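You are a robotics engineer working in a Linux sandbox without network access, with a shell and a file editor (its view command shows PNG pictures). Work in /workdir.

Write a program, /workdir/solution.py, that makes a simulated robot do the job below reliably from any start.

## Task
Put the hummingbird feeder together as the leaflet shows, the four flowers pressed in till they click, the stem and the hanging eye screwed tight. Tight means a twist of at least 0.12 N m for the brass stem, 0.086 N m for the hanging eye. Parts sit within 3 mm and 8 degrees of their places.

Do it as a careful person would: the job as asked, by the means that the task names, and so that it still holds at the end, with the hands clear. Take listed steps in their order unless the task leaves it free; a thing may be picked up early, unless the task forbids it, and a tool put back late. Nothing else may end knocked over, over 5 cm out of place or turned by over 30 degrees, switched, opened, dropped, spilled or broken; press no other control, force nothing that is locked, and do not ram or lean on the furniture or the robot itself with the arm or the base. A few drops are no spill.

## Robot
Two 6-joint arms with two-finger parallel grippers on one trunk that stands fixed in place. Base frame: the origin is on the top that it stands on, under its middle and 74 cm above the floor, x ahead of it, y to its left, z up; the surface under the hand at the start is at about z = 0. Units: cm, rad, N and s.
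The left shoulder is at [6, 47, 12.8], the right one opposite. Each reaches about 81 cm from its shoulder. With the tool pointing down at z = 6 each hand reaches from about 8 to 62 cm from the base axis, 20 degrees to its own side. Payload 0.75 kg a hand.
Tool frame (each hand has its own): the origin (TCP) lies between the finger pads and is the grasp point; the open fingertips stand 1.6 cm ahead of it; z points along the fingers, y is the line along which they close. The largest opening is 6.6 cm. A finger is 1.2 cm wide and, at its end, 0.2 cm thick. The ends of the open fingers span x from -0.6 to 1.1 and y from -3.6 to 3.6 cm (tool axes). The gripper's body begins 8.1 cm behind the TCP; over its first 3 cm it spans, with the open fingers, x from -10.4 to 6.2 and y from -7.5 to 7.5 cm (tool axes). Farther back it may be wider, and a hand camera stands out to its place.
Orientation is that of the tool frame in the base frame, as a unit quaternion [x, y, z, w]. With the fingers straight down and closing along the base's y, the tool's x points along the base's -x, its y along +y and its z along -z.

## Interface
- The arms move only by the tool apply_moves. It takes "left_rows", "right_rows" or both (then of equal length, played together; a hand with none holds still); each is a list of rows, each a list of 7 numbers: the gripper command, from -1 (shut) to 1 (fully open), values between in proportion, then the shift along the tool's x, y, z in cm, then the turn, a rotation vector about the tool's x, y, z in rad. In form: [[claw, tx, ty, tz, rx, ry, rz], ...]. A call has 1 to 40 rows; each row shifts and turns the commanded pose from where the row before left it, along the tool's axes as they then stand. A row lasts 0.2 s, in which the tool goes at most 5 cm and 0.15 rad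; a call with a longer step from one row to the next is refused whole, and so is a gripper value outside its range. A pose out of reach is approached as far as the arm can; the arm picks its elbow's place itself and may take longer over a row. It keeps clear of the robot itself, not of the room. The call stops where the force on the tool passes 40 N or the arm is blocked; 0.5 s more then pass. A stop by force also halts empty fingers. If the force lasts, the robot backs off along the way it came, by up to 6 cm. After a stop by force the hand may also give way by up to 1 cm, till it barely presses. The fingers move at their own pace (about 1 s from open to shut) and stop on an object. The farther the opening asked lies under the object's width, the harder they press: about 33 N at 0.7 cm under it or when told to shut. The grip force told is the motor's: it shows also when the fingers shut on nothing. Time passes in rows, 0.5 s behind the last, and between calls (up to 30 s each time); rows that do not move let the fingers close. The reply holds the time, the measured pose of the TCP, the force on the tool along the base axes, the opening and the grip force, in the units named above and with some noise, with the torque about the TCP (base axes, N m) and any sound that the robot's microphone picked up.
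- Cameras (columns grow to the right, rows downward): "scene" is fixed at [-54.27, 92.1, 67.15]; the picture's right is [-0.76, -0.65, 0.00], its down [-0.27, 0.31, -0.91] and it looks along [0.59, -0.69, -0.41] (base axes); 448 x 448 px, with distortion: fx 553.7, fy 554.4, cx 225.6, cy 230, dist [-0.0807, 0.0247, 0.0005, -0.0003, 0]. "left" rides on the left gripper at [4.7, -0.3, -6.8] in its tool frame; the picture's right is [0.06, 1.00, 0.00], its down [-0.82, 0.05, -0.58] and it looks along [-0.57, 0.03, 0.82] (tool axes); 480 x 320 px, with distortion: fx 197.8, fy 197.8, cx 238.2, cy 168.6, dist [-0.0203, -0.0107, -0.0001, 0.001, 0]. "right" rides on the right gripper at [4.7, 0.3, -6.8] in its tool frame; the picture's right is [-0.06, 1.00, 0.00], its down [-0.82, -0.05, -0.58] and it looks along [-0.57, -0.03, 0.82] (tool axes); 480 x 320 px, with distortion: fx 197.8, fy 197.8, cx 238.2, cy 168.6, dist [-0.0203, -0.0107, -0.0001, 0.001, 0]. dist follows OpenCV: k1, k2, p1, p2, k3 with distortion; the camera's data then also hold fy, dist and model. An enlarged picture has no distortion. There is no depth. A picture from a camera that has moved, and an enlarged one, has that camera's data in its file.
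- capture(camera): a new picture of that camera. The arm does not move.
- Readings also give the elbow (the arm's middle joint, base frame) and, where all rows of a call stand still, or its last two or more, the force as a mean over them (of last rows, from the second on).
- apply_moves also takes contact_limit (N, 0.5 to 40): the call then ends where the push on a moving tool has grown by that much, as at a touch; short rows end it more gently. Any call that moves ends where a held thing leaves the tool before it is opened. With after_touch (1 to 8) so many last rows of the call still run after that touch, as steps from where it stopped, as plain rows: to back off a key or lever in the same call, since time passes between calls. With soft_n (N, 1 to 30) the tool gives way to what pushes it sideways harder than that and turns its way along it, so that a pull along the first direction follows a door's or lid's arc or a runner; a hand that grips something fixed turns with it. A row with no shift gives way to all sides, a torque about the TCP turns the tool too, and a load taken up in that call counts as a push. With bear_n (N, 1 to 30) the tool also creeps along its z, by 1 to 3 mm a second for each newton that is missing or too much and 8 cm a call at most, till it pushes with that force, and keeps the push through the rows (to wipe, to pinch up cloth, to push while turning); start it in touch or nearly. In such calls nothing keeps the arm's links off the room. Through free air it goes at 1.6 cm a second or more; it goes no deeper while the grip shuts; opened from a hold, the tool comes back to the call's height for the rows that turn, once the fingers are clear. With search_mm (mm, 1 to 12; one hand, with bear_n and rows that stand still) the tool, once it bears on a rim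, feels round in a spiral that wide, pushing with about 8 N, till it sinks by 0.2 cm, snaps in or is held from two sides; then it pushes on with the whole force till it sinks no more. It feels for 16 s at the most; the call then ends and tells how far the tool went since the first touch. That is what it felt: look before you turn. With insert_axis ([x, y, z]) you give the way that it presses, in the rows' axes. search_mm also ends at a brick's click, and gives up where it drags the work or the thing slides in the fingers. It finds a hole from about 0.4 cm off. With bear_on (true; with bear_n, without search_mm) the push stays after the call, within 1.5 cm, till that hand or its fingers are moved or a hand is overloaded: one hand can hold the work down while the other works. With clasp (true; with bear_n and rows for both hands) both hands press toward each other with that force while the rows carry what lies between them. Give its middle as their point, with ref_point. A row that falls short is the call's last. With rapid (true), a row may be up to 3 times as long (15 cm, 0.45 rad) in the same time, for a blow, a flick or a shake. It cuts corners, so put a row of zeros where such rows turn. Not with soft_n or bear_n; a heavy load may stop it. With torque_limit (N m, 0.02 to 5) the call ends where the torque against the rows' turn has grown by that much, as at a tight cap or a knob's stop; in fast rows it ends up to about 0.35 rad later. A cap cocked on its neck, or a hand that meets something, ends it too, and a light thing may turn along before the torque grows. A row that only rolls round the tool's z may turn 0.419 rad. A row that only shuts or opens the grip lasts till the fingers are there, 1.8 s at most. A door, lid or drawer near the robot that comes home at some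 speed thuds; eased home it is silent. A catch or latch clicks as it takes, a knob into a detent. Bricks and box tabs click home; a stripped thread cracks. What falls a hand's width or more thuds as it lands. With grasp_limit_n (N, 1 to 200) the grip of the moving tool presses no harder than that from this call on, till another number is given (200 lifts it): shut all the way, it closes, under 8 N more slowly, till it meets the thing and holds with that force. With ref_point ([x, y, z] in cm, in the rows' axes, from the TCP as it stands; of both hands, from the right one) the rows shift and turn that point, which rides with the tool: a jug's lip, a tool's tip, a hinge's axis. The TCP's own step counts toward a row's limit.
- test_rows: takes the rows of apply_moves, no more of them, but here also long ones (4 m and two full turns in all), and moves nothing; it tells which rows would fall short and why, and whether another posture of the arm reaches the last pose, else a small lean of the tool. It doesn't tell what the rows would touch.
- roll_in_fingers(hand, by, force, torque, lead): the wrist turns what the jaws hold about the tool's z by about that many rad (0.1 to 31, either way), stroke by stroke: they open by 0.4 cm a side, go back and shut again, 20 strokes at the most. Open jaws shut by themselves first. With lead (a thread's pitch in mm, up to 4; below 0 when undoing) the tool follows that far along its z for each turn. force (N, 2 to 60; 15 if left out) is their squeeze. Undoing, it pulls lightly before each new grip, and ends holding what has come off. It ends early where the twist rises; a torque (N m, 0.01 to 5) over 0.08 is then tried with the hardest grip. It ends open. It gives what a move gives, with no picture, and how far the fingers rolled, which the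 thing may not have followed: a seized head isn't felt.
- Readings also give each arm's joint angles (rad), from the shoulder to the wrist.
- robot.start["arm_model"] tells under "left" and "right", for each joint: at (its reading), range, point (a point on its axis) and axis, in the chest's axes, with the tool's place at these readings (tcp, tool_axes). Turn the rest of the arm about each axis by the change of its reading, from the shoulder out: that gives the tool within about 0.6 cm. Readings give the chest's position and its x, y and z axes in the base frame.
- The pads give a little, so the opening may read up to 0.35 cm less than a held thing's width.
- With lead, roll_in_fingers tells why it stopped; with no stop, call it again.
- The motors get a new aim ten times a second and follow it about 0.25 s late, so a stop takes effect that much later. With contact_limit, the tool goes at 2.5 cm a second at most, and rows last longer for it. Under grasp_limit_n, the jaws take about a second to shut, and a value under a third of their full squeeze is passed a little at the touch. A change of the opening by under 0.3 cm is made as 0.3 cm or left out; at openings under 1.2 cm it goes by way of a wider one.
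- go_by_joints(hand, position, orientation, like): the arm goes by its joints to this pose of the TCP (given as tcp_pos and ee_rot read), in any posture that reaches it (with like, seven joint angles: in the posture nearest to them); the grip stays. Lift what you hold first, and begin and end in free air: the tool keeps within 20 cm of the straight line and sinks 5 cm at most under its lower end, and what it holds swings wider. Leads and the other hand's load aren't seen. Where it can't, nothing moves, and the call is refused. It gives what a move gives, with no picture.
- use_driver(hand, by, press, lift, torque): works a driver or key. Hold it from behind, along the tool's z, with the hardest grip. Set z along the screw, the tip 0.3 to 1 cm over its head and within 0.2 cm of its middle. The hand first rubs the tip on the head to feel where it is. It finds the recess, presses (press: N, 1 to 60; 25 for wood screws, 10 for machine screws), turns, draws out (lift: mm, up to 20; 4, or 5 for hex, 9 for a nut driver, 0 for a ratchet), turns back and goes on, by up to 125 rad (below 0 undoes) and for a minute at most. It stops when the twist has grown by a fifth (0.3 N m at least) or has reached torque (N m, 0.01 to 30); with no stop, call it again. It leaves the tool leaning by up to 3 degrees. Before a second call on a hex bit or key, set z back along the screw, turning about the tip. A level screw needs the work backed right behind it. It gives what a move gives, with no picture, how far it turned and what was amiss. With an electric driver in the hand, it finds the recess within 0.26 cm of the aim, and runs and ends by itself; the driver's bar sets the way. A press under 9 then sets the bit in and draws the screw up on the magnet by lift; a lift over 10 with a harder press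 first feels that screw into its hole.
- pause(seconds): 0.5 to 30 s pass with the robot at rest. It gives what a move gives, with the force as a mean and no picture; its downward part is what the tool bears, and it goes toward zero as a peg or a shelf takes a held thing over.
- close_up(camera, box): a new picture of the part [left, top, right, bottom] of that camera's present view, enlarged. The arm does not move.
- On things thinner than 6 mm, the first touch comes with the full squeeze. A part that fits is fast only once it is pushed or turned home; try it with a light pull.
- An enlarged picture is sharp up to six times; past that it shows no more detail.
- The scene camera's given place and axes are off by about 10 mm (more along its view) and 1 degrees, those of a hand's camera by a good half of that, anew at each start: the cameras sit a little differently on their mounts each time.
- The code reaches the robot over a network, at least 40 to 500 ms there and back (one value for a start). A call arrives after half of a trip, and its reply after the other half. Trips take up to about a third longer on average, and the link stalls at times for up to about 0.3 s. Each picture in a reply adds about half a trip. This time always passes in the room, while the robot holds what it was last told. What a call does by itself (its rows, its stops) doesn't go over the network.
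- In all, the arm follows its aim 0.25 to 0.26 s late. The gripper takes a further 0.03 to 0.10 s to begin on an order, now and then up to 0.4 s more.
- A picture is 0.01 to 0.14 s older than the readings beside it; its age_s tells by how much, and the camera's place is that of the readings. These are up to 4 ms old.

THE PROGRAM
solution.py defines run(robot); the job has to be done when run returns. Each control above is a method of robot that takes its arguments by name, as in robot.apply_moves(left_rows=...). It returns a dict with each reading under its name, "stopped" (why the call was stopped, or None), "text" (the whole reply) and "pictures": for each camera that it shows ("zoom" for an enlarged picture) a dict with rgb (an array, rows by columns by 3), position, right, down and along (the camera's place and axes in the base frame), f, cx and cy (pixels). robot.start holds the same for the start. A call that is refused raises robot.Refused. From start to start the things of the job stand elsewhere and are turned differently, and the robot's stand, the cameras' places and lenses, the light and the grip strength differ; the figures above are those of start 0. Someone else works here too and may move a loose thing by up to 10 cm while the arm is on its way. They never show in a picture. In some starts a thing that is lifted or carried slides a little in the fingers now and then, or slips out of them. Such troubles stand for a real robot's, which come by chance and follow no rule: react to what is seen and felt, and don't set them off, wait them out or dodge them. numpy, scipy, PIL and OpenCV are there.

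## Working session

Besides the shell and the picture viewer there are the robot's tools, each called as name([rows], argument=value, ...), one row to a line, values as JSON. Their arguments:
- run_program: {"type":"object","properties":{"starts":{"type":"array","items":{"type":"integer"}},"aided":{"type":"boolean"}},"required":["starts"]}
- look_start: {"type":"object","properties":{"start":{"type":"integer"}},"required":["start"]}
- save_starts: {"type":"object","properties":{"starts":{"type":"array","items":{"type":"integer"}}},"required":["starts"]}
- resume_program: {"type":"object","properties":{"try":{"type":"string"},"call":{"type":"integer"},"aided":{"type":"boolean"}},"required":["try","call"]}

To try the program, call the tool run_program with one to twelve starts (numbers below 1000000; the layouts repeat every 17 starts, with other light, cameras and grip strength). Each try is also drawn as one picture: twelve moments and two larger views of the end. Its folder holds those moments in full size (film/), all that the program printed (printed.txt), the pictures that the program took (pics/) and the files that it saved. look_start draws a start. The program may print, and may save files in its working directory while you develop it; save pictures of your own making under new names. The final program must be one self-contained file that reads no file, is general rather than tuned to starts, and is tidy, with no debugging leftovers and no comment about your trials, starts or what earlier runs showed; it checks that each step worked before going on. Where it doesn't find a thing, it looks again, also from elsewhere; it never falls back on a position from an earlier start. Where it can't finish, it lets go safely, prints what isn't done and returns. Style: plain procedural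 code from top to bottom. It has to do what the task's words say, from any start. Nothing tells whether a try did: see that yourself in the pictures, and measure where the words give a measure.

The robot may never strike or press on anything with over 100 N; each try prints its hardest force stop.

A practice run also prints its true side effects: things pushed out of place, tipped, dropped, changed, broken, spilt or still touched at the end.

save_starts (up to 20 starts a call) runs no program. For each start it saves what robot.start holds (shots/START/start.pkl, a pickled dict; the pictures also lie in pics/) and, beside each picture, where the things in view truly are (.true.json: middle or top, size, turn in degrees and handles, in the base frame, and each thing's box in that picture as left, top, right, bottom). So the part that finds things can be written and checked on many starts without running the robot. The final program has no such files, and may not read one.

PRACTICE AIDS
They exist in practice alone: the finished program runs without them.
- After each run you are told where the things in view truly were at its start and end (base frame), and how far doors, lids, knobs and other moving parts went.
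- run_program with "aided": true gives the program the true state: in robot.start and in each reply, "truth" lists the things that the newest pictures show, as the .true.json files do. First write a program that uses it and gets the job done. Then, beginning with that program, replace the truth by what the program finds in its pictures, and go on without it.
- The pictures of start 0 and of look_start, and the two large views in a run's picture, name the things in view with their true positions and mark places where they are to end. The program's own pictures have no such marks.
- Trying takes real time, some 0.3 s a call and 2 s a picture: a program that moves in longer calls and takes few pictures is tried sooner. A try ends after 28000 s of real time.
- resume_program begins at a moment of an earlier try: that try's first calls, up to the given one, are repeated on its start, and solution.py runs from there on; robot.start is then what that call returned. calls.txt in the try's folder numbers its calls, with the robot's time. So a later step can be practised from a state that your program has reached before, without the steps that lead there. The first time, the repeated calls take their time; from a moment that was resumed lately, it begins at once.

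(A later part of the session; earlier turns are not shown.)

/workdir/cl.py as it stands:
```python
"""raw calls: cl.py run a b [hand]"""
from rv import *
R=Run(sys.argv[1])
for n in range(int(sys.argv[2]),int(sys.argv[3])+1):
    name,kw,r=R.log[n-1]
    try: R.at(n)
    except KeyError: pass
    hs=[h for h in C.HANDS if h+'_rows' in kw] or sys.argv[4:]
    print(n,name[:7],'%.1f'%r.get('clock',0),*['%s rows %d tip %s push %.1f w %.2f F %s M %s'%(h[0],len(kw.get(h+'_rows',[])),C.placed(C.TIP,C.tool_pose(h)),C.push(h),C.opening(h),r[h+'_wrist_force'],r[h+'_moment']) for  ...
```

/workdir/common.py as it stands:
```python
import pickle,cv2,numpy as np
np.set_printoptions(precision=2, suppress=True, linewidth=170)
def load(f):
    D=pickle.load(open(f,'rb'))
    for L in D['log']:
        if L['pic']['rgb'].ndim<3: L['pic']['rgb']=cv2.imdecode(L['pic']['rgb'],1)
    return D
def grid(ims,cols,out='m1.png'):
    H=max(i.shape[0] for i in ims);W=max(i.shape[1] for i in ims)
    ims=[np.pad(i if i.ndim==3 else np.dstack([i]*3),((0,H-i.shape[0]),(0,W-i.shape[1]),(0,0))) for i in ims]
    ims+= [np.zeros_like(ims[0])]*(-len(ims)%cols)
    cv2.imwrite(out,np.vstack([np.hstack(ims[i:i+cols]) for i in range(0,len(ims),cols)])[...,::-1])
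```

run_program(starts=[4,5,6,8,9,10,12,13], aided=true)

```text
start 4: the program ran to its end; ended at 1926 s after 1293 calls; force stops 0; side effects: none; picture: runs/046_start4/film.png
truly, at the start (base frame, cm): nectar dish middle [33.5, 3.1, 3.0], turned -95.0 degrees; feeder cover middle [23.8, 30.0, 1.4], turned -24.0 degrees; ant moat middle [40.7, -23.2, 1.0], turned 21.0 degrees; feeder flower middle [12.0, -19.7, 1.1], turned -59.0 degrees; feeder flower middle [21.3, 2.7, 1.1], turned 32.0 degrees; feeder flower middle [7.7, 3.3, 1.1], turned 65.0 degrees; feeder flower middle [30.7, -37.3, 1.1], turned -75.0 degrees; brass stem middle [29.3, -16.5, 7.3], turned 90.0 degrees; hanging eye middle [17.5, -16.3, 0.7], turned -5.0 degrees; small drying block middle [26.5, -20.5, 1.3], turned -90.0 degrees; feeder leaflet middle [60.0, -0.6, 13.3], turned -96.0 degrees
truly, at the end (base frame, cm): nectar dish middle [18.6, -0.1, 3.0], turned -28.0 degrees; feeder cover middle [18.6, -0.1, 3.4], turned -14.0 degrees; ant moat middle [18.5, -0.1, 14.3], turned 17.0 degrees; feeder flower middle [14.0, 1.0, 3.4], turned -112.0 degrees; feeder flower middle [19.7, 4.4, 3.4], turned -20.0 degrees; feeder flower middle [23.1, -1.2, 3.4], turned 88.0 degrees; feeder flower middle [17.4, -4.7, 3.4], turned -7.0 degrees; brass stem middle [18.6, -0.1, 10.5], turned -172.0 degrees; hanging eye middle [18.6, -0.1, 17.5], turned 101.0 degrees; small drying block middle [26.6, -20.4, 1.3], turned -90.0 degrees
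1293 The feeder is put together.
1293 calls 1293 real 2835 cpu 89 clock 1925.7

start 5: the program ran to its end; ended at 1670 s after 1143 calls; force stops 0; side effects: none; picture: runs/046_start5/film.png
truly, at the start (base frame, cm): nectar dish middle [21.1, 3.8, 3.0], turned 73.0 degrees; feeder cover middle [19.2, 28.9, 1.4], turned -88.0 degrees; ant moat middle [42.6, 6.0, 1.0], turned 175.0 degrees; feeder flower middle [37.1, -16.7, 1.1], turned 137.0 degrees; feeder flower middle [37.4, -9.3, 1.1], turned 28.0 degrees; feeder flower middle [4.7, -18.8, 1.1], turned 24.0 degrees; brass stem middle [29.3, -16.5, 7.3], turned 90.0 degrees; hanging eye middle [28.3, -33.8, 0.7], turned 65.0 degrees; small drying block middle [26.5, -20.5, 1.3], turned -90.0 degrees; feeder leaflet middle [59.8, -2.0, 13.3], turned -85.0 degrees
truly, at the end (base frame, cm): nectar dish middle [19.1, -1.1, 3.0], turned 165.0 degrees; feeder cover middle [19.1, -1.1, 3.4], turned -175.0 degrees; ant moat middle [19.2, -1.0, 14.3], turned 50.0 degrees; feeder flower middle [18.7, 3.6, 3.4], turned 43.0 degrees; feeder flower middle [23.8, -0.7, 3.4], turned 161.0 degrees; feeder flower middle [19.5, -5.8, 3.4], turned 80.0 degrees; feeder flower middle [14.4, -1.5, 3.4], turned -40.0 degrees; brass stem middle [19.1, -1.1, 10.5], turned -150.0 degrees; hanging eye middle [19.1, -1.1, 17.5], turned -69.0 degrees; small drying block middle [26.5, -20.4, 1.3], turned -90.0 degrees
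68 While lifting: the left arm was stopped: stopped in row 3 (left hand): the held thing left the tool; the commanded pose is now the measured one
1143 The feeder is put together.
1143 calls 1143 real 2608 cpu 81 clock 1670.1

start 6: the program ran to its end; ended at 1618 s after 1166 calls; force stops 0; side effects: none; picture: runs/046_start6/film.png
truly, at the start (base frame, cm): nectar dish middle [18.4, 4.9, 3.0], turned -67.0 degrees; feeder cover middle [31.2, 31.6, 1.4], turned 5.0 degrees; ant moat middle [36.9, -24.2, 1.0], turned 144.0 degrees; feeder flower middle [16.7, -11.2, 1.1], turned -28.0 degrees; feeder flower middle [40.0, -12.2, 1.1], turned 125.0 degrees; feeder flower middle [39.3, 2.9, 1.1], turned -11.0 degrees; feeder flower middle [10.5, -15.4, 1.1], turned 0.0 degrees; brass stem middle [29.3, -16.5, 7.3], turned 90.0 degrees; hanging eye middle [25.1, -19.7, 2.3], turned 88.0 degrees; feeder leaflet middle [60.4, -0.5, 13.3], turned -95.0 degrees; small drying block middle [26.5, -20.5, 1.3], turned -90.0 degrees
truly, at the end (base frame, cm): nectar dish middle [19.7, -0.1, 3.0], turned -149.0 degrees; feeder cover middle [19.7, -0.1, 3.4], turned -2.0 degrees; ant moat middle [19.7, -0.1, 14.3], turned -89.0 degrees; feeder flower middle [15.0, 0.1, 3.4], turned -109.0 degrees; feeder flower middle [19.5, -4.8, 3.4], turned 154.0 degrees; feeder flower middle [19.9, 4.6, 3.4], turned -71.0 degrees; feeder flower middle [24.4, -0.3, 3.4], turned -44.0 degrees; brass stem middle [19.7, -0.1, 10.5], turned -150.0 degrees; hanging eye middle [19.7, -0.1, 17.5], turned 106.0 degrees; small drying block middle [26.5, -20.5, 1.3], turned -90.0 degrees
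1166 The feeder is put together.
1166 calls 1166 real 2488 cpu 82 clock 1618.1

start 8: the program ran to its end; ended at 2005 s after 1368 calls; force stops 3, the hardest at 46 N; side effects: none; picture: runs/046_start8/film.png
truly, at the start (base frame, cm): nectar dish middle [22.5, 2.6, 3.0], turned 28.0 degrees; feeder cover middle [26.5, 31.3, 1.4], turned 6.0 degrees; ant moat middle [42.6, 10.6, 1.0], turned -81.0 degrees; feeder flower middle [37.7, -15.6, 1.1], turned -121.0 degrees; feeder flower middle [39.1, -9.7, 1.1], turned 122.0 degrees; feeder flower middle [36.9, 4.2, 1.1], turned -101.0 degrees; feeder flower middle [17.1, -33.9, 1.1], turned 50.0 degrees; brass stem middle [29.3, -16.5, 7.3], turned 90.0 degrees; hanging eye middle [16.4, -23.4, 0.7], turned 126.0 degrees; feeder leaflet middle [61.5, 12.7, 13.3], turned -90.0 degrees; small drying block middle [26.5, -20.5, 1.3], turned -90.0 degrees
truly, at the end (base frame, cm): nectar dish middle [21.9, 2.2, 3.0], turned 11.0 degrees; feeder cover middle [21.9, 2.2, 3.4], turned -10.0 degrees; ant moat middle [22.0, 2.2, 14.3], turned 120.0 degrees; feeder flower middle [26.5, 1.4, 3.4], turned 12.0 degrees; feeder flower middle [21.1, -2.5, 3.4], turned 152.0 degrees; feeder flower middle [22.7, 6.8, 3.4], turned -180.0 degrees; feeder flower middle [17.3, 2.9, 3.4], turned -26.0 degrees; brass stem middle [21.9, 2.2, 10.5], turned 76.0 degrees; hanging eye middle [21.9, 2.2, 17.5], turned 152.0 degrees; small drying block middle [26.5, -20.4, 1.3], turned -90.0 degrees; feeder leaflet middle [61.5, 12.7, 13.3], turned -90.0 degrees
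428 Setback: the left arm was stopped: stopped in row 11 (left hand): the force on the tool passed its limit at 46 N (the readings are from after the stop) (hand on the other
429 Setback: the right arm was stopped: stopped in row 4 (right hand): the force on the tool passed its limit at 40 N (the readings are from after the stop) (hand on the othe
430 Setback: the right arm was stopped: stopped in row 4 (right hand): the force on the tool passed its limit at 40 N (the readings are from after the stop) (hand on the othe
1368 The feeder is put together.
1368 calls 1368 real 2857 cpu 104 clock 2005.1

start 9: the program ran to its end; ended at 2195 s after 1275 calls; force stops 0; side effects: none; picture: runs/046_start9/film.png
truly, at the start (base frame, cm): nectar dish middle [31.7, 15.4, 3.0], turned -10.0 degrees; feeder cover middle [36.7, 40.1, 1.4], turned 27.0 degrees; ant moat middle [46.0, -3.7, 1.0], turned 138.0 degrees; feeder flower middle [44.1, 5.1, 1.1], turned -169.0 degrees; feeder flower middle [24.7, -25.8, 1.1], turned -126.0 degrees; feeder flower middle [21.5, 0.6, 1.1], turned -36.0 degrees; feeder flower middle [7.0, -25.6, 1.1], turned -179.0 degrees; brass stem middle [36.6, -5.5, 7.3], turned 94.0 degrees; hanging eye middle [18.7, -19.2, 0.7], turned 73.0 degrees; small drying block middle [34.1, -9.7, 1.3], turned -86.0 degrees; feeder leaflet middle [62.1, 5.4, 13.3], turned -91.0 degrees
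truly, at the end (base frame, cm): nectar dish middle [17.2, -0.5, 3.0], turned 35.0 degrees; feeder cover middle [17.2, -0.5, 3.4], turned -1.0 degrees; ant moat middle [17.3, -0.4, 14.3], turned 127.0 degrees; feeder flower middle [21.9, -0.6, 3.4], turned 87.0 degrees; feeder flower middle [17.2, -5.2, 3.4], turned -78.0 degrees; feeder flower middle [17.3, 4.2, 3.4], turned -48.0 degrees; feeder flower middle [12.5, -0.5, 3.4], turned 92.0 degrees; brass stem middle [17.2, -0.5, 10.5], turned -158.0 degrees; hanging eye middle [17.2, -0.5, 17.5], turned 113.0 degrees; small drying block middle [34.1, -9.6, 1.3], turned -86.0 degrees
1275 The feeder is put together.
1275 calls 1275 real 3181 cpu 84 clock 2195.2

start 10: the program ran to its end; ended at 1654 s after 706 calls; force stops 1, the hardest at 197 N; side effects: hf flower3 on the floor; picture: runs/046_start10/film.png
truly, at the start (base frame, cm): nectar dish middle [28.5, 10.6, 3.0], turned 154.0 degrees; feeder cover middle [31.3, 41.4, 1.4], turned -100.0 degrees; ant moat middle [43.1, 6.4, 1.0], turned 172.0 degrees; feeder flower middle [26.2, -4.5, 1.1], turned -30.0 degrees; feeder flower middle [13.8, -19.8, 1.1], turned -19.0 degrees; feeder flower middle [44.3, -10.6, 1.1], turned -151.0 degrees; feeder flower middle [35.3, -3.6, 1.1], turned -101.0 degrees; brass stem middle [31.1, -15.7, 7.3], turned 95.0 degrees; hanging eye middle [15.2, -0.8, 0.7], turned 180.0 degrees; small drying block middle [28.7, -20.0, 1.3], turned -85.0 degrees; feeder leaflet middle [60.4, 3.8, 13.3], turned -96.0 degrees
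truly, at the end (base frame, cm): nectar dish middle [11.8, 9.1, 3.0], turned -106.0 degrees; feeder cover middle [11.7, 9.2, 3.5], turned -64.0 degrees; ant moat middle [43.1, 6.4, 1.0], turned 172.0 degrees; feeder flower middle [9.7, 13.4, 3.4], turned -121.0 degrees; feeder flower middle [51.3, 16.1, 0.9], turned -91.0 degrees; feeder flower middle [44.6, -6.8, 0.9], turned -162.0 degrees; brass stem middle [31.1, -15.7, 7.3], turned 95.0 degrees; hanging eye middle [4.4, -19.8, 2.2], turned 120.0 degrees; small drying block middle [28.7, -20.0, 1.3], turned -85.0 degrees
363 Setback: the right arm was stopped: stopped in row 2 (right hand): the force on the tool passed its limit at 197 N (the readings are from after the stop); the commanded p
486 Setback: no hand can get at the flower
542 Setback: no hand can get at the flower
596 Setback: no hand can get at the flower
650 Setback: no hand can get at the flower
704 Setback: no hand can get at the flower
706 Not done: flower, stem, moat, eye
706 calls 706 real 1373 cpu 153 clock 1653.8

start 12: the program ran to its end; ended at 1907 s after 1309 calls; force stops 0; side effects: none; picture: runs/046_start12/film.png
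truly, at the start (base frame, cm): nectar dish middle [39.2, 6.8, 3.0], turned -109.0 degrees; feeder cover middle [27.3, 30.4, 1.4], turned -157.0 degrees; ant moat middle [42.1, -25.8, 1.0], turned 107.0 degrees; feeder flower middle [38.6, -11.4, 1.1], turned 92.0 degrees; feeder flower middle [23.3, 14.5, 1.1], turned 86.0 degrees; feeder flower middle [26.6, 1.7, 1.1], turned -38.0 degrees; feeder flower middle [18.6, 3.7, 1.1], turned 42.0 degrees; brass stem middle [27.4, -13.2, 7.3], turned 96.0 degrees; hanging eye middle [13.6, -14.9, 0.7], turned -54.0 degrees; small drying block middle [25.0, -17.4, 1.3], turned -84.0 degrees; feeder leaflet middle [60.9, 6.1, 13.3], turned -90.0 degrees
truly, at the end (base frame, cm): nectar dish middle [18.9, 0.3, 3.0], turned -43.0 degrees; feeder cover middle [18.9, 0.2, 3.4], turned -167.0 degrees; ant moat middle [19.0, 0.3, 14.3], turned -98.0 degrees; feeder flower middle [19.9, -4.4, 3.4], turned 144.0 degrees; feeder flower middle [14.3, -0.8, 3.4], turned -166.0 degrees; feeder flower middle [17.8, 4.8, 3.4], turned -91.0 degrees; feeder flower middle [23.5, 1.2, 3.4], turned -59.0 degrees; brass stem middle [18.9, 0.3, 10.5], turned -149.0 degrees; hanging eye middle [18.9, 0.3, 17.5], turned -68.0 degrees; small drying block middle [25.0, -17.4, 1.3], turned -84.0 degrees
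1309 The feeder is put together.
1309 calls 1309 real 2873 cpu 82 clock 1907.3

start 13: the program ran to its end; ended at 1776 s after 1160 calls; force stops 0; side effects: none; picture: runs/046_start13/film.png
truly, at the start (base frame, cm): nectar dish middle [31.1, -3.4, 3.0], turned -98.0 degrees; feeder cover middle [16.9, 19.9, 1.4], turned -4.0 degrees; ant moat middle [3.1, -23.6, 1.0], turned 74.0 degrees; feeder flower middle [43.4, -20.9, 1.1], turned -13.0 degrees; feeder flower middle [37.9, -17.0, 1.1], turned -67.0 degrees; feeder flower middle [18.4, -15.2, 1.1], turned 68.0 degrees; feeder flower middle [31.7, -15.6, 1.1], turned -121.0 degrees; brass stem middle [29.3, -26.5, 7.3], turned 90.0 degrees; hanging eye middle [34.7, -41.2, 0.7], turned -50.0 degrees; small drying block middle [26.5, -30.5, 1.3], turned -90.0 degrees
truly, at the end (base frame, cm): nectar dish middle [17.4, -0.3, 3.0], turned 162.0 degrees; feeder cover middle [17.4, -0.3, 3.4], turned -10.0 degrees; ant moat middle [17.4, -0.2, 14.3], turned -98.0 degrees; feeder flower middle [18.2, 4.3, 3.4], turned 95.0 degrees; feeder flower middle [12.8, 0.5, 3.4], turned -110.0 degrees; feeder flower middle [16.6, -4.9, 3.4], turned 70.0 degrees; feeder flower middle [22.0, -1.1, 3.4], turned -27.0 degrees; brass stem middle [17.4, -0.3, 10.5], turned -160.0 degrees; hanging eye middle [17.4, -0.3, 17.5], turned 100.0 degrees; small drying block middle [26.6, -30.4, 1.3], turned -90.0 degrees
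1160 The feeder is put together.
1160 calls 1160 real 2727 cpu 85 clock 1776.3
```

```bash
cd /workdir && cat seg.sh && ./seg.sh 046_start10 250 380 200
```

```text
#!/bin/bash
# seg.sh run from to : trace lines between call numbers
awk -v a=$2 -v b=$3 '{ if ($1 ~ /^[0-9]+$/) n=$1; if (n>=a && n<=b && NF) print }' $(ls runs/$1/trace.txt 2>/dev/null || echo runs/$1/printed.txt) | sed -E 's/ +/ /g; s/ grip \{.*//; s/\[ /[/g; s/ \]/]/g' | cut -c1-${4:-150}
 255 542 sink: True gap -0.08 R tip [14.12 -19.81 1.3] push 1.8 w 4.76
 259 545 sight_held: 0.78 flower [14.36 -18.77 3.94] t6 | true t5 err [0.26 0.13 0.04] held [0.17 0.01 2.75] ax [0. -0.01]
 259 545 take: R tip [14.32 -18.9 4.03] push -4.8 w 2.71 True skew -0.00 foot [0.17 0.01 2.75]
 259 545 enter flower
 265 555 sight_held: 0.75 flower [19.67 -3.85 6.34] t0 | true t0 err [0.17 0.05 0.04] held [0.24 0.02 2.8] ax [-0. -0.01]
 265 555 sight_feeder: 0.61 cover [19.66 -0.85 3.47] t0 | true t0 err [0.16 0.05 -0.03] lean [0.01 0.]
 265 555 aim: move [1.73 -0.01 -2.] true z -2.00
 283 581 sink: True gap -0.12 R tip [20.11 -5.88 3.66] push -1.0 w 2.71
 285 584 press_flower =====
 291 591 sight_feeder: 0.67 cover [19.66 -1.04 3.48] t0 | true t0 err [0.16 0.16 -0.02] lean [0. 0.]
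 291 591 sight_standing: 0.83 flower [20.1 -5.75 3.61] t0 | true t0 err [0.2 0.15 0.11]
 312 621 heard: snap
 312 623 sink: False gap 0.94 R tip [20.16 -5.69 4.55] push 12.1 w 0.00
 316 628 set_flower =====
 316 628 take flower
 322 638 identify: right 1.69 flower [35.54 -3.49 1.12] t0 | true t0 err [0.24 0.11 0.02]
 325 641 sight_standing: 0.86 flower [35.53 -3.46 1.11] t0 | true t0 err [0.23 0.14 0.01]
 333 654 sink: True gap -0.02 R tip [35.57 -3.36 1.29] push 4.3 w 4.81
 337 657 sight_held: 0.79 flower [35.84 -3.03 4.27] t3 | true t3 err [0.24 0.07 -0.03] held [0.37 -0.02 2.8] ax [-0. 0.01]
 337 657 take: R tip [35.86 -2.97 4.42] push -5.2 w 2.69 True skew 0.00 foot [0.37 -0.02 2.8]
 337 657 enter flower
 343 670 sight_held: 0.75 flower [16.73 -1.58 6.11] t2 | true t1 err [0.23 0.02 0.01] held [0.38 -0.01 2.87] ax [0.02 0.01]
 343 670 sight_feeder: 0.57 cover [19.68 -1.09 3.41] t0 | true t0 err [0.18 0.11 -0.09] lean [-0.01 0.01]
 343 670 aim: move [1.75 -0.03 -1.87] true z -1.80
 363 699 stopped: stopped in row 2 (right hand): the force on the tool passed its limit at 197 N (the readin
 363 699 heard: pop, thud, thud
 363 700 PRINT Setback: the right arm was stopped: stopped in row 2 (right hand): the force on the tool passed its limit at 197 N (the readings are from after the stop); the commanded pose is now the 
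 363 700 free_hands =====
 364 700 heard: thud
 367 713 look_around =====
```

```bash
cd /workdir && ./seg.sh 046_start8 385 440 240; python3 cl.py 046_start8 420 436 | cut -c1-250
```

```text
 394 574 heard: snap
 395 576 sink: False gap 0.93 R tip [26.7 3.25 4.46] push 12.4 w 0.00
 399 579 fit_screw =====
 399 579 take stem
 404 590 identify: right 1.68 stem [28.81 -16.47 7.22] t0 | true t0 err [-0.49 0.03 -0.08]
 407 592 sight_standing: 0.77 stem [28.82 -16.44 7.13] t0 | true t0 err [-0.48 0.06 -0.17]
 417 603 sink: True gap -0.11 R tip [28.73 -16.56 6.72] push -0.3 w 4.00
 420 605 sight_held: 0.62 stem [28.98 -16.15 9.62] t2 | true t3 err [-0.42 0.05 -0.18] held [0.27 -0.08 6.84] ax [-0.02 0.01]
 420 605 take: R tip [28.89 -16.25 9.2] push -5.1 w 1.32 True skew 0.02 foot [0.27 -0.08 6.84]
 420 605 enter stem
 423 614 sight_feeder: 0.60 cover [22.04 2.61 3.31] t1 | true t0 err [-0.56 -0.09 -0.19] lean [-0. -0.01]
 423 614 hold_feeder =====
 428 630 stopped: stopped in row 11 (left hand): the force on the tool passed its limit at 46 N (the reading
 428 633 PRINT Setback: the left arm was stopped: stopped in row 11 (left hand): the force on the tool passed its limit at 46 N (the readings are from after the stop) (hand on the other arm); the commanded pose is now the measured one
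 428 633 free_hands =====
 429 633 stopped: stopped in row 4 (right hand): the force on the tool passed its limit at 40 N (the reading
 429 634 PRINT Setback: the right arm was stopped: stopped in row 4 (right hand): the force on the tool passed its limit at 40 N (the readings are from after the stop) (hand on the other arm); the commanded pose is now the measured one
 429 634 free_hands =====
 430 634 stopped: stopped in row 4 (right hand): the force on the tool passed its limit at 40 N (the reading
 430 636 PRINT Setback: the right arm was stopped: stopped in row 4 (right hand): the force on the tool passed its limit at 40 N (the readings are from after the stop) (hand on the other arm); the commanded pose is now the measured one
 430 636 free_hands =====
 436 654 sight_held: 0.63 stem [21.76 -0.52 19.95] t6 | true t6 err [-0.54 -0.12 -0.15] held [0.24 -0.02 6.82] ax [-0.02 0.]
 436 654 put_down stem
420 capture 0.0 
421 apply_m 607.0 r rows 2 tip [ 28.81 -16.39  10.33] push -9.1 w 1.32 F [0.4, 0.6, -9.7] M [0.17, -0.14, 0.01] 
422 apply_m 614.0 r rows 32 tip [20.77  1.65 14.01] push -4.6 w 1.32 F [-5.2, -19.2, -6.3] M [0.27, -0.02, -0.03] 
423 capture 0.0 
424 apply_m 615.5 l rows 1 tip [32.41 38.06 24.21] push -0.2 w 0.00 F [0.1, 0.1, -0.2] M [-0.01, -0.01, 0.0] 
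425 apply_m 617.8 l rows 6 tip [32.09 38.23 31.52] push -4.0 w 0.00 F [-8.8, 1.9, -11.7] M [-0.1, -0.33, 0.05] 
426 apply_m 626.4 l rows 40 tip [22.93 10.73 32.54] push 4.4 w 0.00 F [1.4, 0.2, 5.3] M [0.26, 0.17, 0.12] 
427 apply_m 630.1 l rows 16 tip [18.33  6.5  32.45] push 1.8 w 0.00 F [0.4, 4.4, 0.1] M [0.2, 0.14, 0.13] 
428 apply_m 632.9 l rows 18 tip [19.17  6.44 21.64] push -3.2 w 0.00 F [1.2, 8.0, -5.8] M [-0.22, -0.05, -0.17] stopped in row 11 (left hand): the force on the tool passed 
429 apply_m 634.3 r rows 4 tip [21.88 -0.01 12.52] push 2.8 w 1.32 F [3.7, 11.5, 3.6] M [-0.26, 0.01, 0.01] stopped in row 4 (right hand): the force on the tool passed 
430 apply_m 635.7 r rows 4 tip [22.06 -0.42 14.04] push 1.6 w 1.32 F [6.2, 17.7, 3.1] M [-0.22, 0.02, 0.04] stopped in row 4 (right hand): the force on the tool passed 
431 apply_m 637.1 r rows 4 tip [22.21 -0.64 16.05] push -26.9 w 1.32 F [2.9, 4.4, -24.9] M [-0.87, -0.31, -0.07] 
432 apply_m 639.1 l rows 5 tip [19.45  6.47 30.54] push -3.2 w 0.00 F [-0.2, 10.9, -9.0] M [-0.27, -0.13, -0.16] 
433 apply_m 647.7 l rows 40 tip [33.05 32.93 31.04] push -6.9 w 0.00 F [2.0, -2.2, -6.1] M [-0.09, -0.3, -0.05] 
434 apply_m 651.7 l rows 17 tip [32.69 37.9  31.18] push -2.3 w 0.00 F [8.5, -4.5, 4.2] M [0.08, -0.04, -0.01] 
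435 apply_m 653.7 l rows 7 tip [32.78 37.9  23.57] push -0.9 w 0.00 F [9.2, -2.6, 3.6] M [-0.05, 0.13, 0.0] 
436 capture 0.0 
```

```bash
cd /workdir && python3 cl.py 046_start10 338 366 | cut -c1-150; python3 rv.py 046_start10 342 343
```

```text
338 apply_m 661.4 r rows 6 tip [35.7  -3.24 11.22] push -7.0 w 2.69 F [-0.3, -0.5, -7.7] M [0.35, -0.16, 0.0] 
339 apply_m 667.1 r rows 24 tip [17.09 -1.58 11.07] push 1.0 w 2.69 F [4.0, 17.5, 1.0] M [0.01, 0.12, 0.04] 
340 apply_m 668.9 r rows 4 tip [17.05 -1.48  8.68] push 4.8 w 2.69 F [0.7, 2.7, 5.3] M [-0.33, -0.01, 0.05] 
341 apply_m 670.4 r rows 3 tip [16.83 -1.59  6.34] push 3.0 w 2.69 F [-0.6, -2.1, 3.7] M [-0.25, 0.0, 0.01] 
342 capture 0.0 
343 close_u 0.0 
344 apply_m 673.9 r rows 3 tip [15.1  -1.19  6.49] push 1.0 w 2.67 F [4.3, 16.8, -0.1] M [-0.29, 0.02, 0.1] 
345 apply_m 675.6 r rows 4 tip [15.12 -1.19  6.44] push 0.9 w 2.67 F [4.0, 17.5, -0.1] M [-0.36, 0.02, 0.01] 
346 apply_m 677.4 r rows 4 tip [15.21 -1.33  6.56] push 0.7 w 2.67 F [4.1, 17.5, -0.2] M [-0.39, 0.0, 0.03] 
347 apply_m 679.1 r rows 4 tip [15.18 -1.14  6.83] push 0.1 w 2.67 F [2.9, 16.5, -0.7] M [-0.36, 0.01, 0.05] 
348 apply_m 680.4 r rows 2 tip [15.13 -1.21  6.77] push -2.9 w 2.67 F [-1.6, -4.5, -3.2] M [0.32, -0.15, -0.01] 
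349 apply_m 681.7 r rows 2 tip [15.14 -1.18  6.78] push 2.4 w 2.67 F [2.4, 8.5, 2.4] M [-0.4, -0.02, 0.0] 
350 apply_m 683.0 r rows 2 tip [15.14 -1.17  6.77] push 1.5 w 2.67 F [0.7, -0.9, 1.5] M [0.05, 0.06, -0.01] 
351 apply_m 684.4 r rows 2 tip [15.16 -1.17  6.71] push 4.5 w 2.67 F [2.2, 7.2, 4.6] M [-0.34, 0.11, -0.01] 
352 apply_m 685.7 r rows 2 tip [15.15 -1.19  6.68] push 1.7 w 2.67 F [-1.6, -3.9, 1.9] M [0.07, -0.12, -0.04] 
353 apply_m 687.0 r rows 2 tip [15.15 -1.2   6.58] push 1.0 w 2.67 F [-1.7, -4.3, 1.8] M [-0.17, -0.03, 0.04] 
354 apply_m 688.3 r rows 2 tip [15.13 -1.34  6.13] push -1.7 w 2.67 F [-3.2, -12.1, -0.8] M [0.18, -0.07, -0.01] 
355 apply_m 689.6 r rows 2 tip [15.15 -1.29  6.13] push 3.3 w 2.67 F [-1.5, -3.8, 4.5] M [-0.35, 0.07, 0.02] 
356 apply_m 691.0 r rows 2 tip [15.14 -1.39  5.66] push -1.6 w 2.67 F [-2.8, -12.4, -0.7] M [0.28, -0.09, -0.01] 
357 apply_m 692.3 r rows 2 tip [15.15 -1.34  5.59] push 2.8 w 2.67 F [0.0, -1.7, 3.8] M [-0.34, 0.1, 0.05] 
358 apply_m 693.6 r rows 2 tip [15.12 -1.45  5.04] push -0.9 w 2.67 F [-2.8, -10.7, 0.2] M [0.16, -0.1, 0.03] 
359 apply_m 694.9 r rows 2 tip [15.13 -1.42  5.02] push 3.6 w 2.67 F [-0.6, 0.2, 4.4] M [-0.37, 0.11, 0.02] 
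360 apply_m 696.2 r rows 2 tip [15.1  -1.55  4.59] push -2.5 w 2.67 F [-3.2, -15.5, -1.0] M [0.33, -0.1, -0.02] 
361 apply_m 697.6 r rows 2 tip [15.11 -1.54  4.55] push 2.0 w 2.67 F [-1.6, -3.4, 3.3] M [-0.35, 0.07, -0.01] 
362 apply_m 698.9 r rows 2 tip [15.07 -1.56  4.28] push 1.5 w 2.67 F [-2.1, -5.9, 2.7] M [-0.15, -0.06, 0.01] 
363 apply_m 700.4 r rows 2 tip [15.39 -0.31  7.24] push -6.7 w 0.00 F [-0.1, 0.5, -6.6] M [-0.08, -0.07, 0.06] heard: pop, thud, thud stopped in row 2
364 apply_m 702.2 r rows 4 tip [15.46 -0.25 13.02] push -6.7 w 0.00 F [0.1, 0.1, -7.5] M [0.4, 0.04, 0.01] heard: thud 
365 apply_m 703.5 l rows 1 tip [32.4  37.96 24.08] push -0.1 w 6.60 F [-1.5, -0.9, -1.5] M [0.0, -0.26, 0.04] 
366 apply_m 710.9 r rows 31 tip [ 32.43 -38.36  24.04] push -0.3 w 0.00 F [11.6, 4.2, 4.2] M [0.09, -0.34, -0.06] 
```

View /workdir/m1.png

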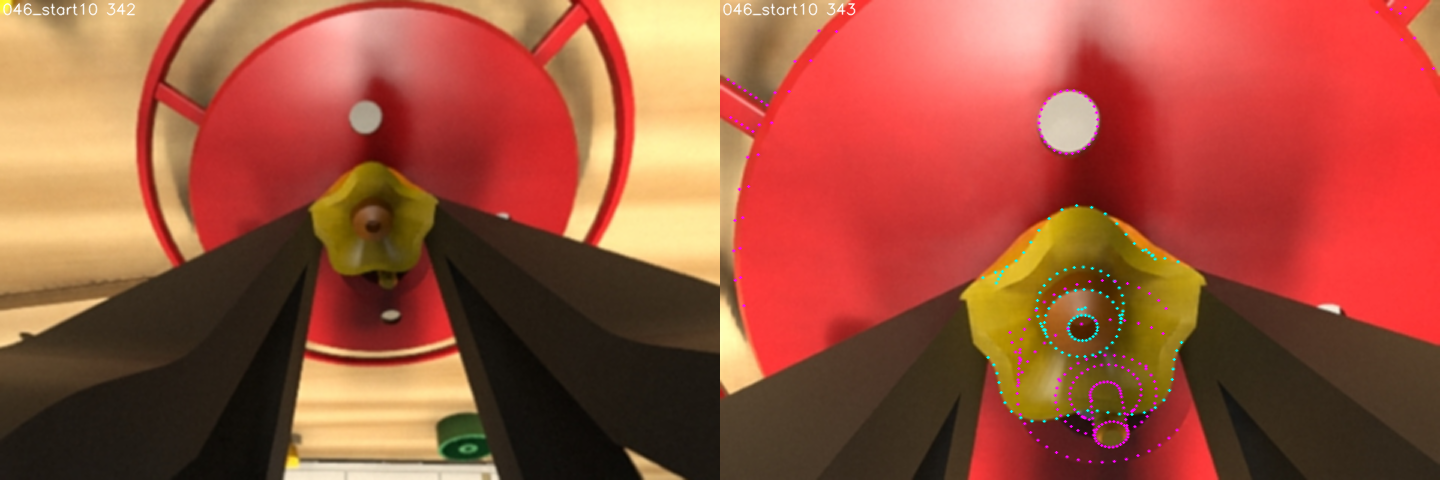

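View /workdir/runs/046_start10/film.png

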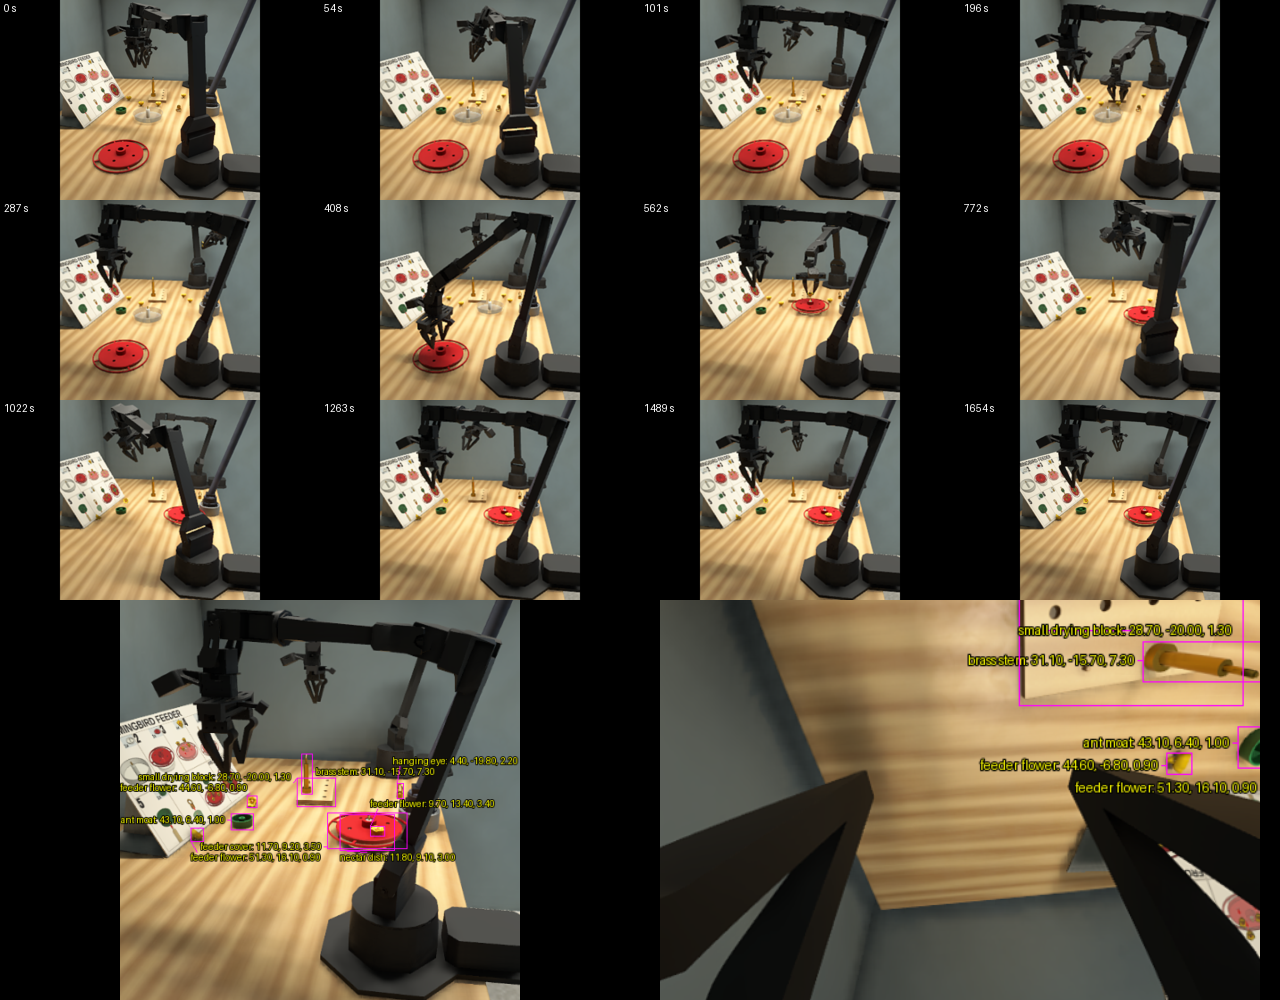

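```bash
cd /workdir && ./seg.sh 046_start10 364 490 220; cat cl.py; cat x44.py
```

```text
 364 700 heard: thud
 367 713 look_around =====
 419 854 sight_feeder: 0.76 cover [11.97 9.07 3.08] t1 | true t0 err [0.17 0.07 -0.42] lean [0.01 -0.]
 419 854 look_around: cover0[12 9] dish0[12 9] flower0[14 5] moat1[43 7] stem0[31 -16] flower0[45 -10] flower0[10 -12] flower180[51 16] eye2[5 -20]
 419 854 set_flower =====
 419 854 take flower
 425 888 identify: left 1.63 flower [10.08 -12.04 1.18] t0 | true t0 err [0.28 0.16 0.08]
 428 891 sight_standing: 0.84 flower [10.07 -12.05 1.19] t0 | true t0 err [0.27 0.15 0.09]
 434 902 sink: True gap -0.22 L tip [10.02 -12.16 1.18] push -0.8 w 4.81
 438 905 sight_held: 0.74 flower [10.02 -12.31 3.28] t2 | true t2 err [0.22 0.09 0.08] held [0.57 0.01 2.6] ax [-0.15 -0.]
 438 905 take: L tip [10.01 -12.42 3.26] push -1.1 w 2.69 True skew 0.15 foot [0.57 0.01 2.6]
 438 905 enter flower
 444 918 sight_held: 0.73 flower [9.91 11.66 6.19] t1 | true t0 err [0.21 0.06 0.09] held [0.65 0.02 2.6] ax [-0.16 -0.01]
 444 918 sight_feeder: 0.67 cover [12.01 9.13 3.51] t0 | true t0 err [0.21 0.13 0.01] lean [0.01 -0.]
 444 918 aim: move [1.67 -0.02 -1.81] true z -1.80
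 458 940 sink: True gap -0.02 L tip [9.85 13.42 3.66] push 1.6 w 2.69
 460 943 press_flower =====
 466 951 sight_feeder: 0.72 cover [11.94 9.24 3.46] t0 | true t0 err [0.24 0.04 -0.04] lean [-0. -0.]
 466 951 sight_standing: 0.85 flower [9.9 13.49 3.62] t0 | true t0 err [0.2 0.09 0.12]
 475 964 heard: snap
 475 965 sink: False gap 0.97 L tip [9.85 13.51 4.59] push 10.6 w 0.00
 479 970 set_flower =====
 479 970 take flower
 486 992 identify: right 0.83 flower [44.85 -7. 0.8] t50 | true t52 err [0.25 -0.2 -0.1]
 486 992 nudge flower
 486 992 PRINT Setback: no hand can get at the flower
 486 992 free_hands =====
 490 1012 look_around =====
"""raw calls: cl.py run a b [hand]"""
from rv import *
R=Run(sys.argv[1])
for n in range(int(sys.argv[2]),int(sys.argv[3])+1):
    name,kw,r=R.log[n-1]
    try: R.at(n)
    except KeyError: pass
    hs=[h for h in C.HANDS if h+'_rows' in kw] or sys.argv[4:]
    print(n,name[:7],'%.1f'%r.get('clock',0),*['%s rows %d tip %s push %.1f w %.2f F %s M %s'%(h[0],len(kw.get(h+'_rows',[])),C.placed(C.TIP,C.tool_pose(h)),C.push(h),C.opening(h),r[h+'_wrist_force'],r[h+'_moment']) for h in (C.HANDS if '-b' in sys.argv else hs) if h+'_moment' in r],*r['heard'],(r.get('stopped') or '')[:60])

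def experiment(robot):
    hand = 'right'; pos, rot = tool_pose(hand)
    go(hand, (pos - 7 * rot[:, 2], rot))
    travel(hand, lifted(hand, screwing_grip(hand, fitted('stem')[0], fitted('stem')[0]['pose']), 7))
    go(hand, screwing_grip(hand, fitted('stem')[0], fitted('stem')[0]['pose']))
    tighten_stem(hand, fitted('stem')[0])
    capture(hand)
```

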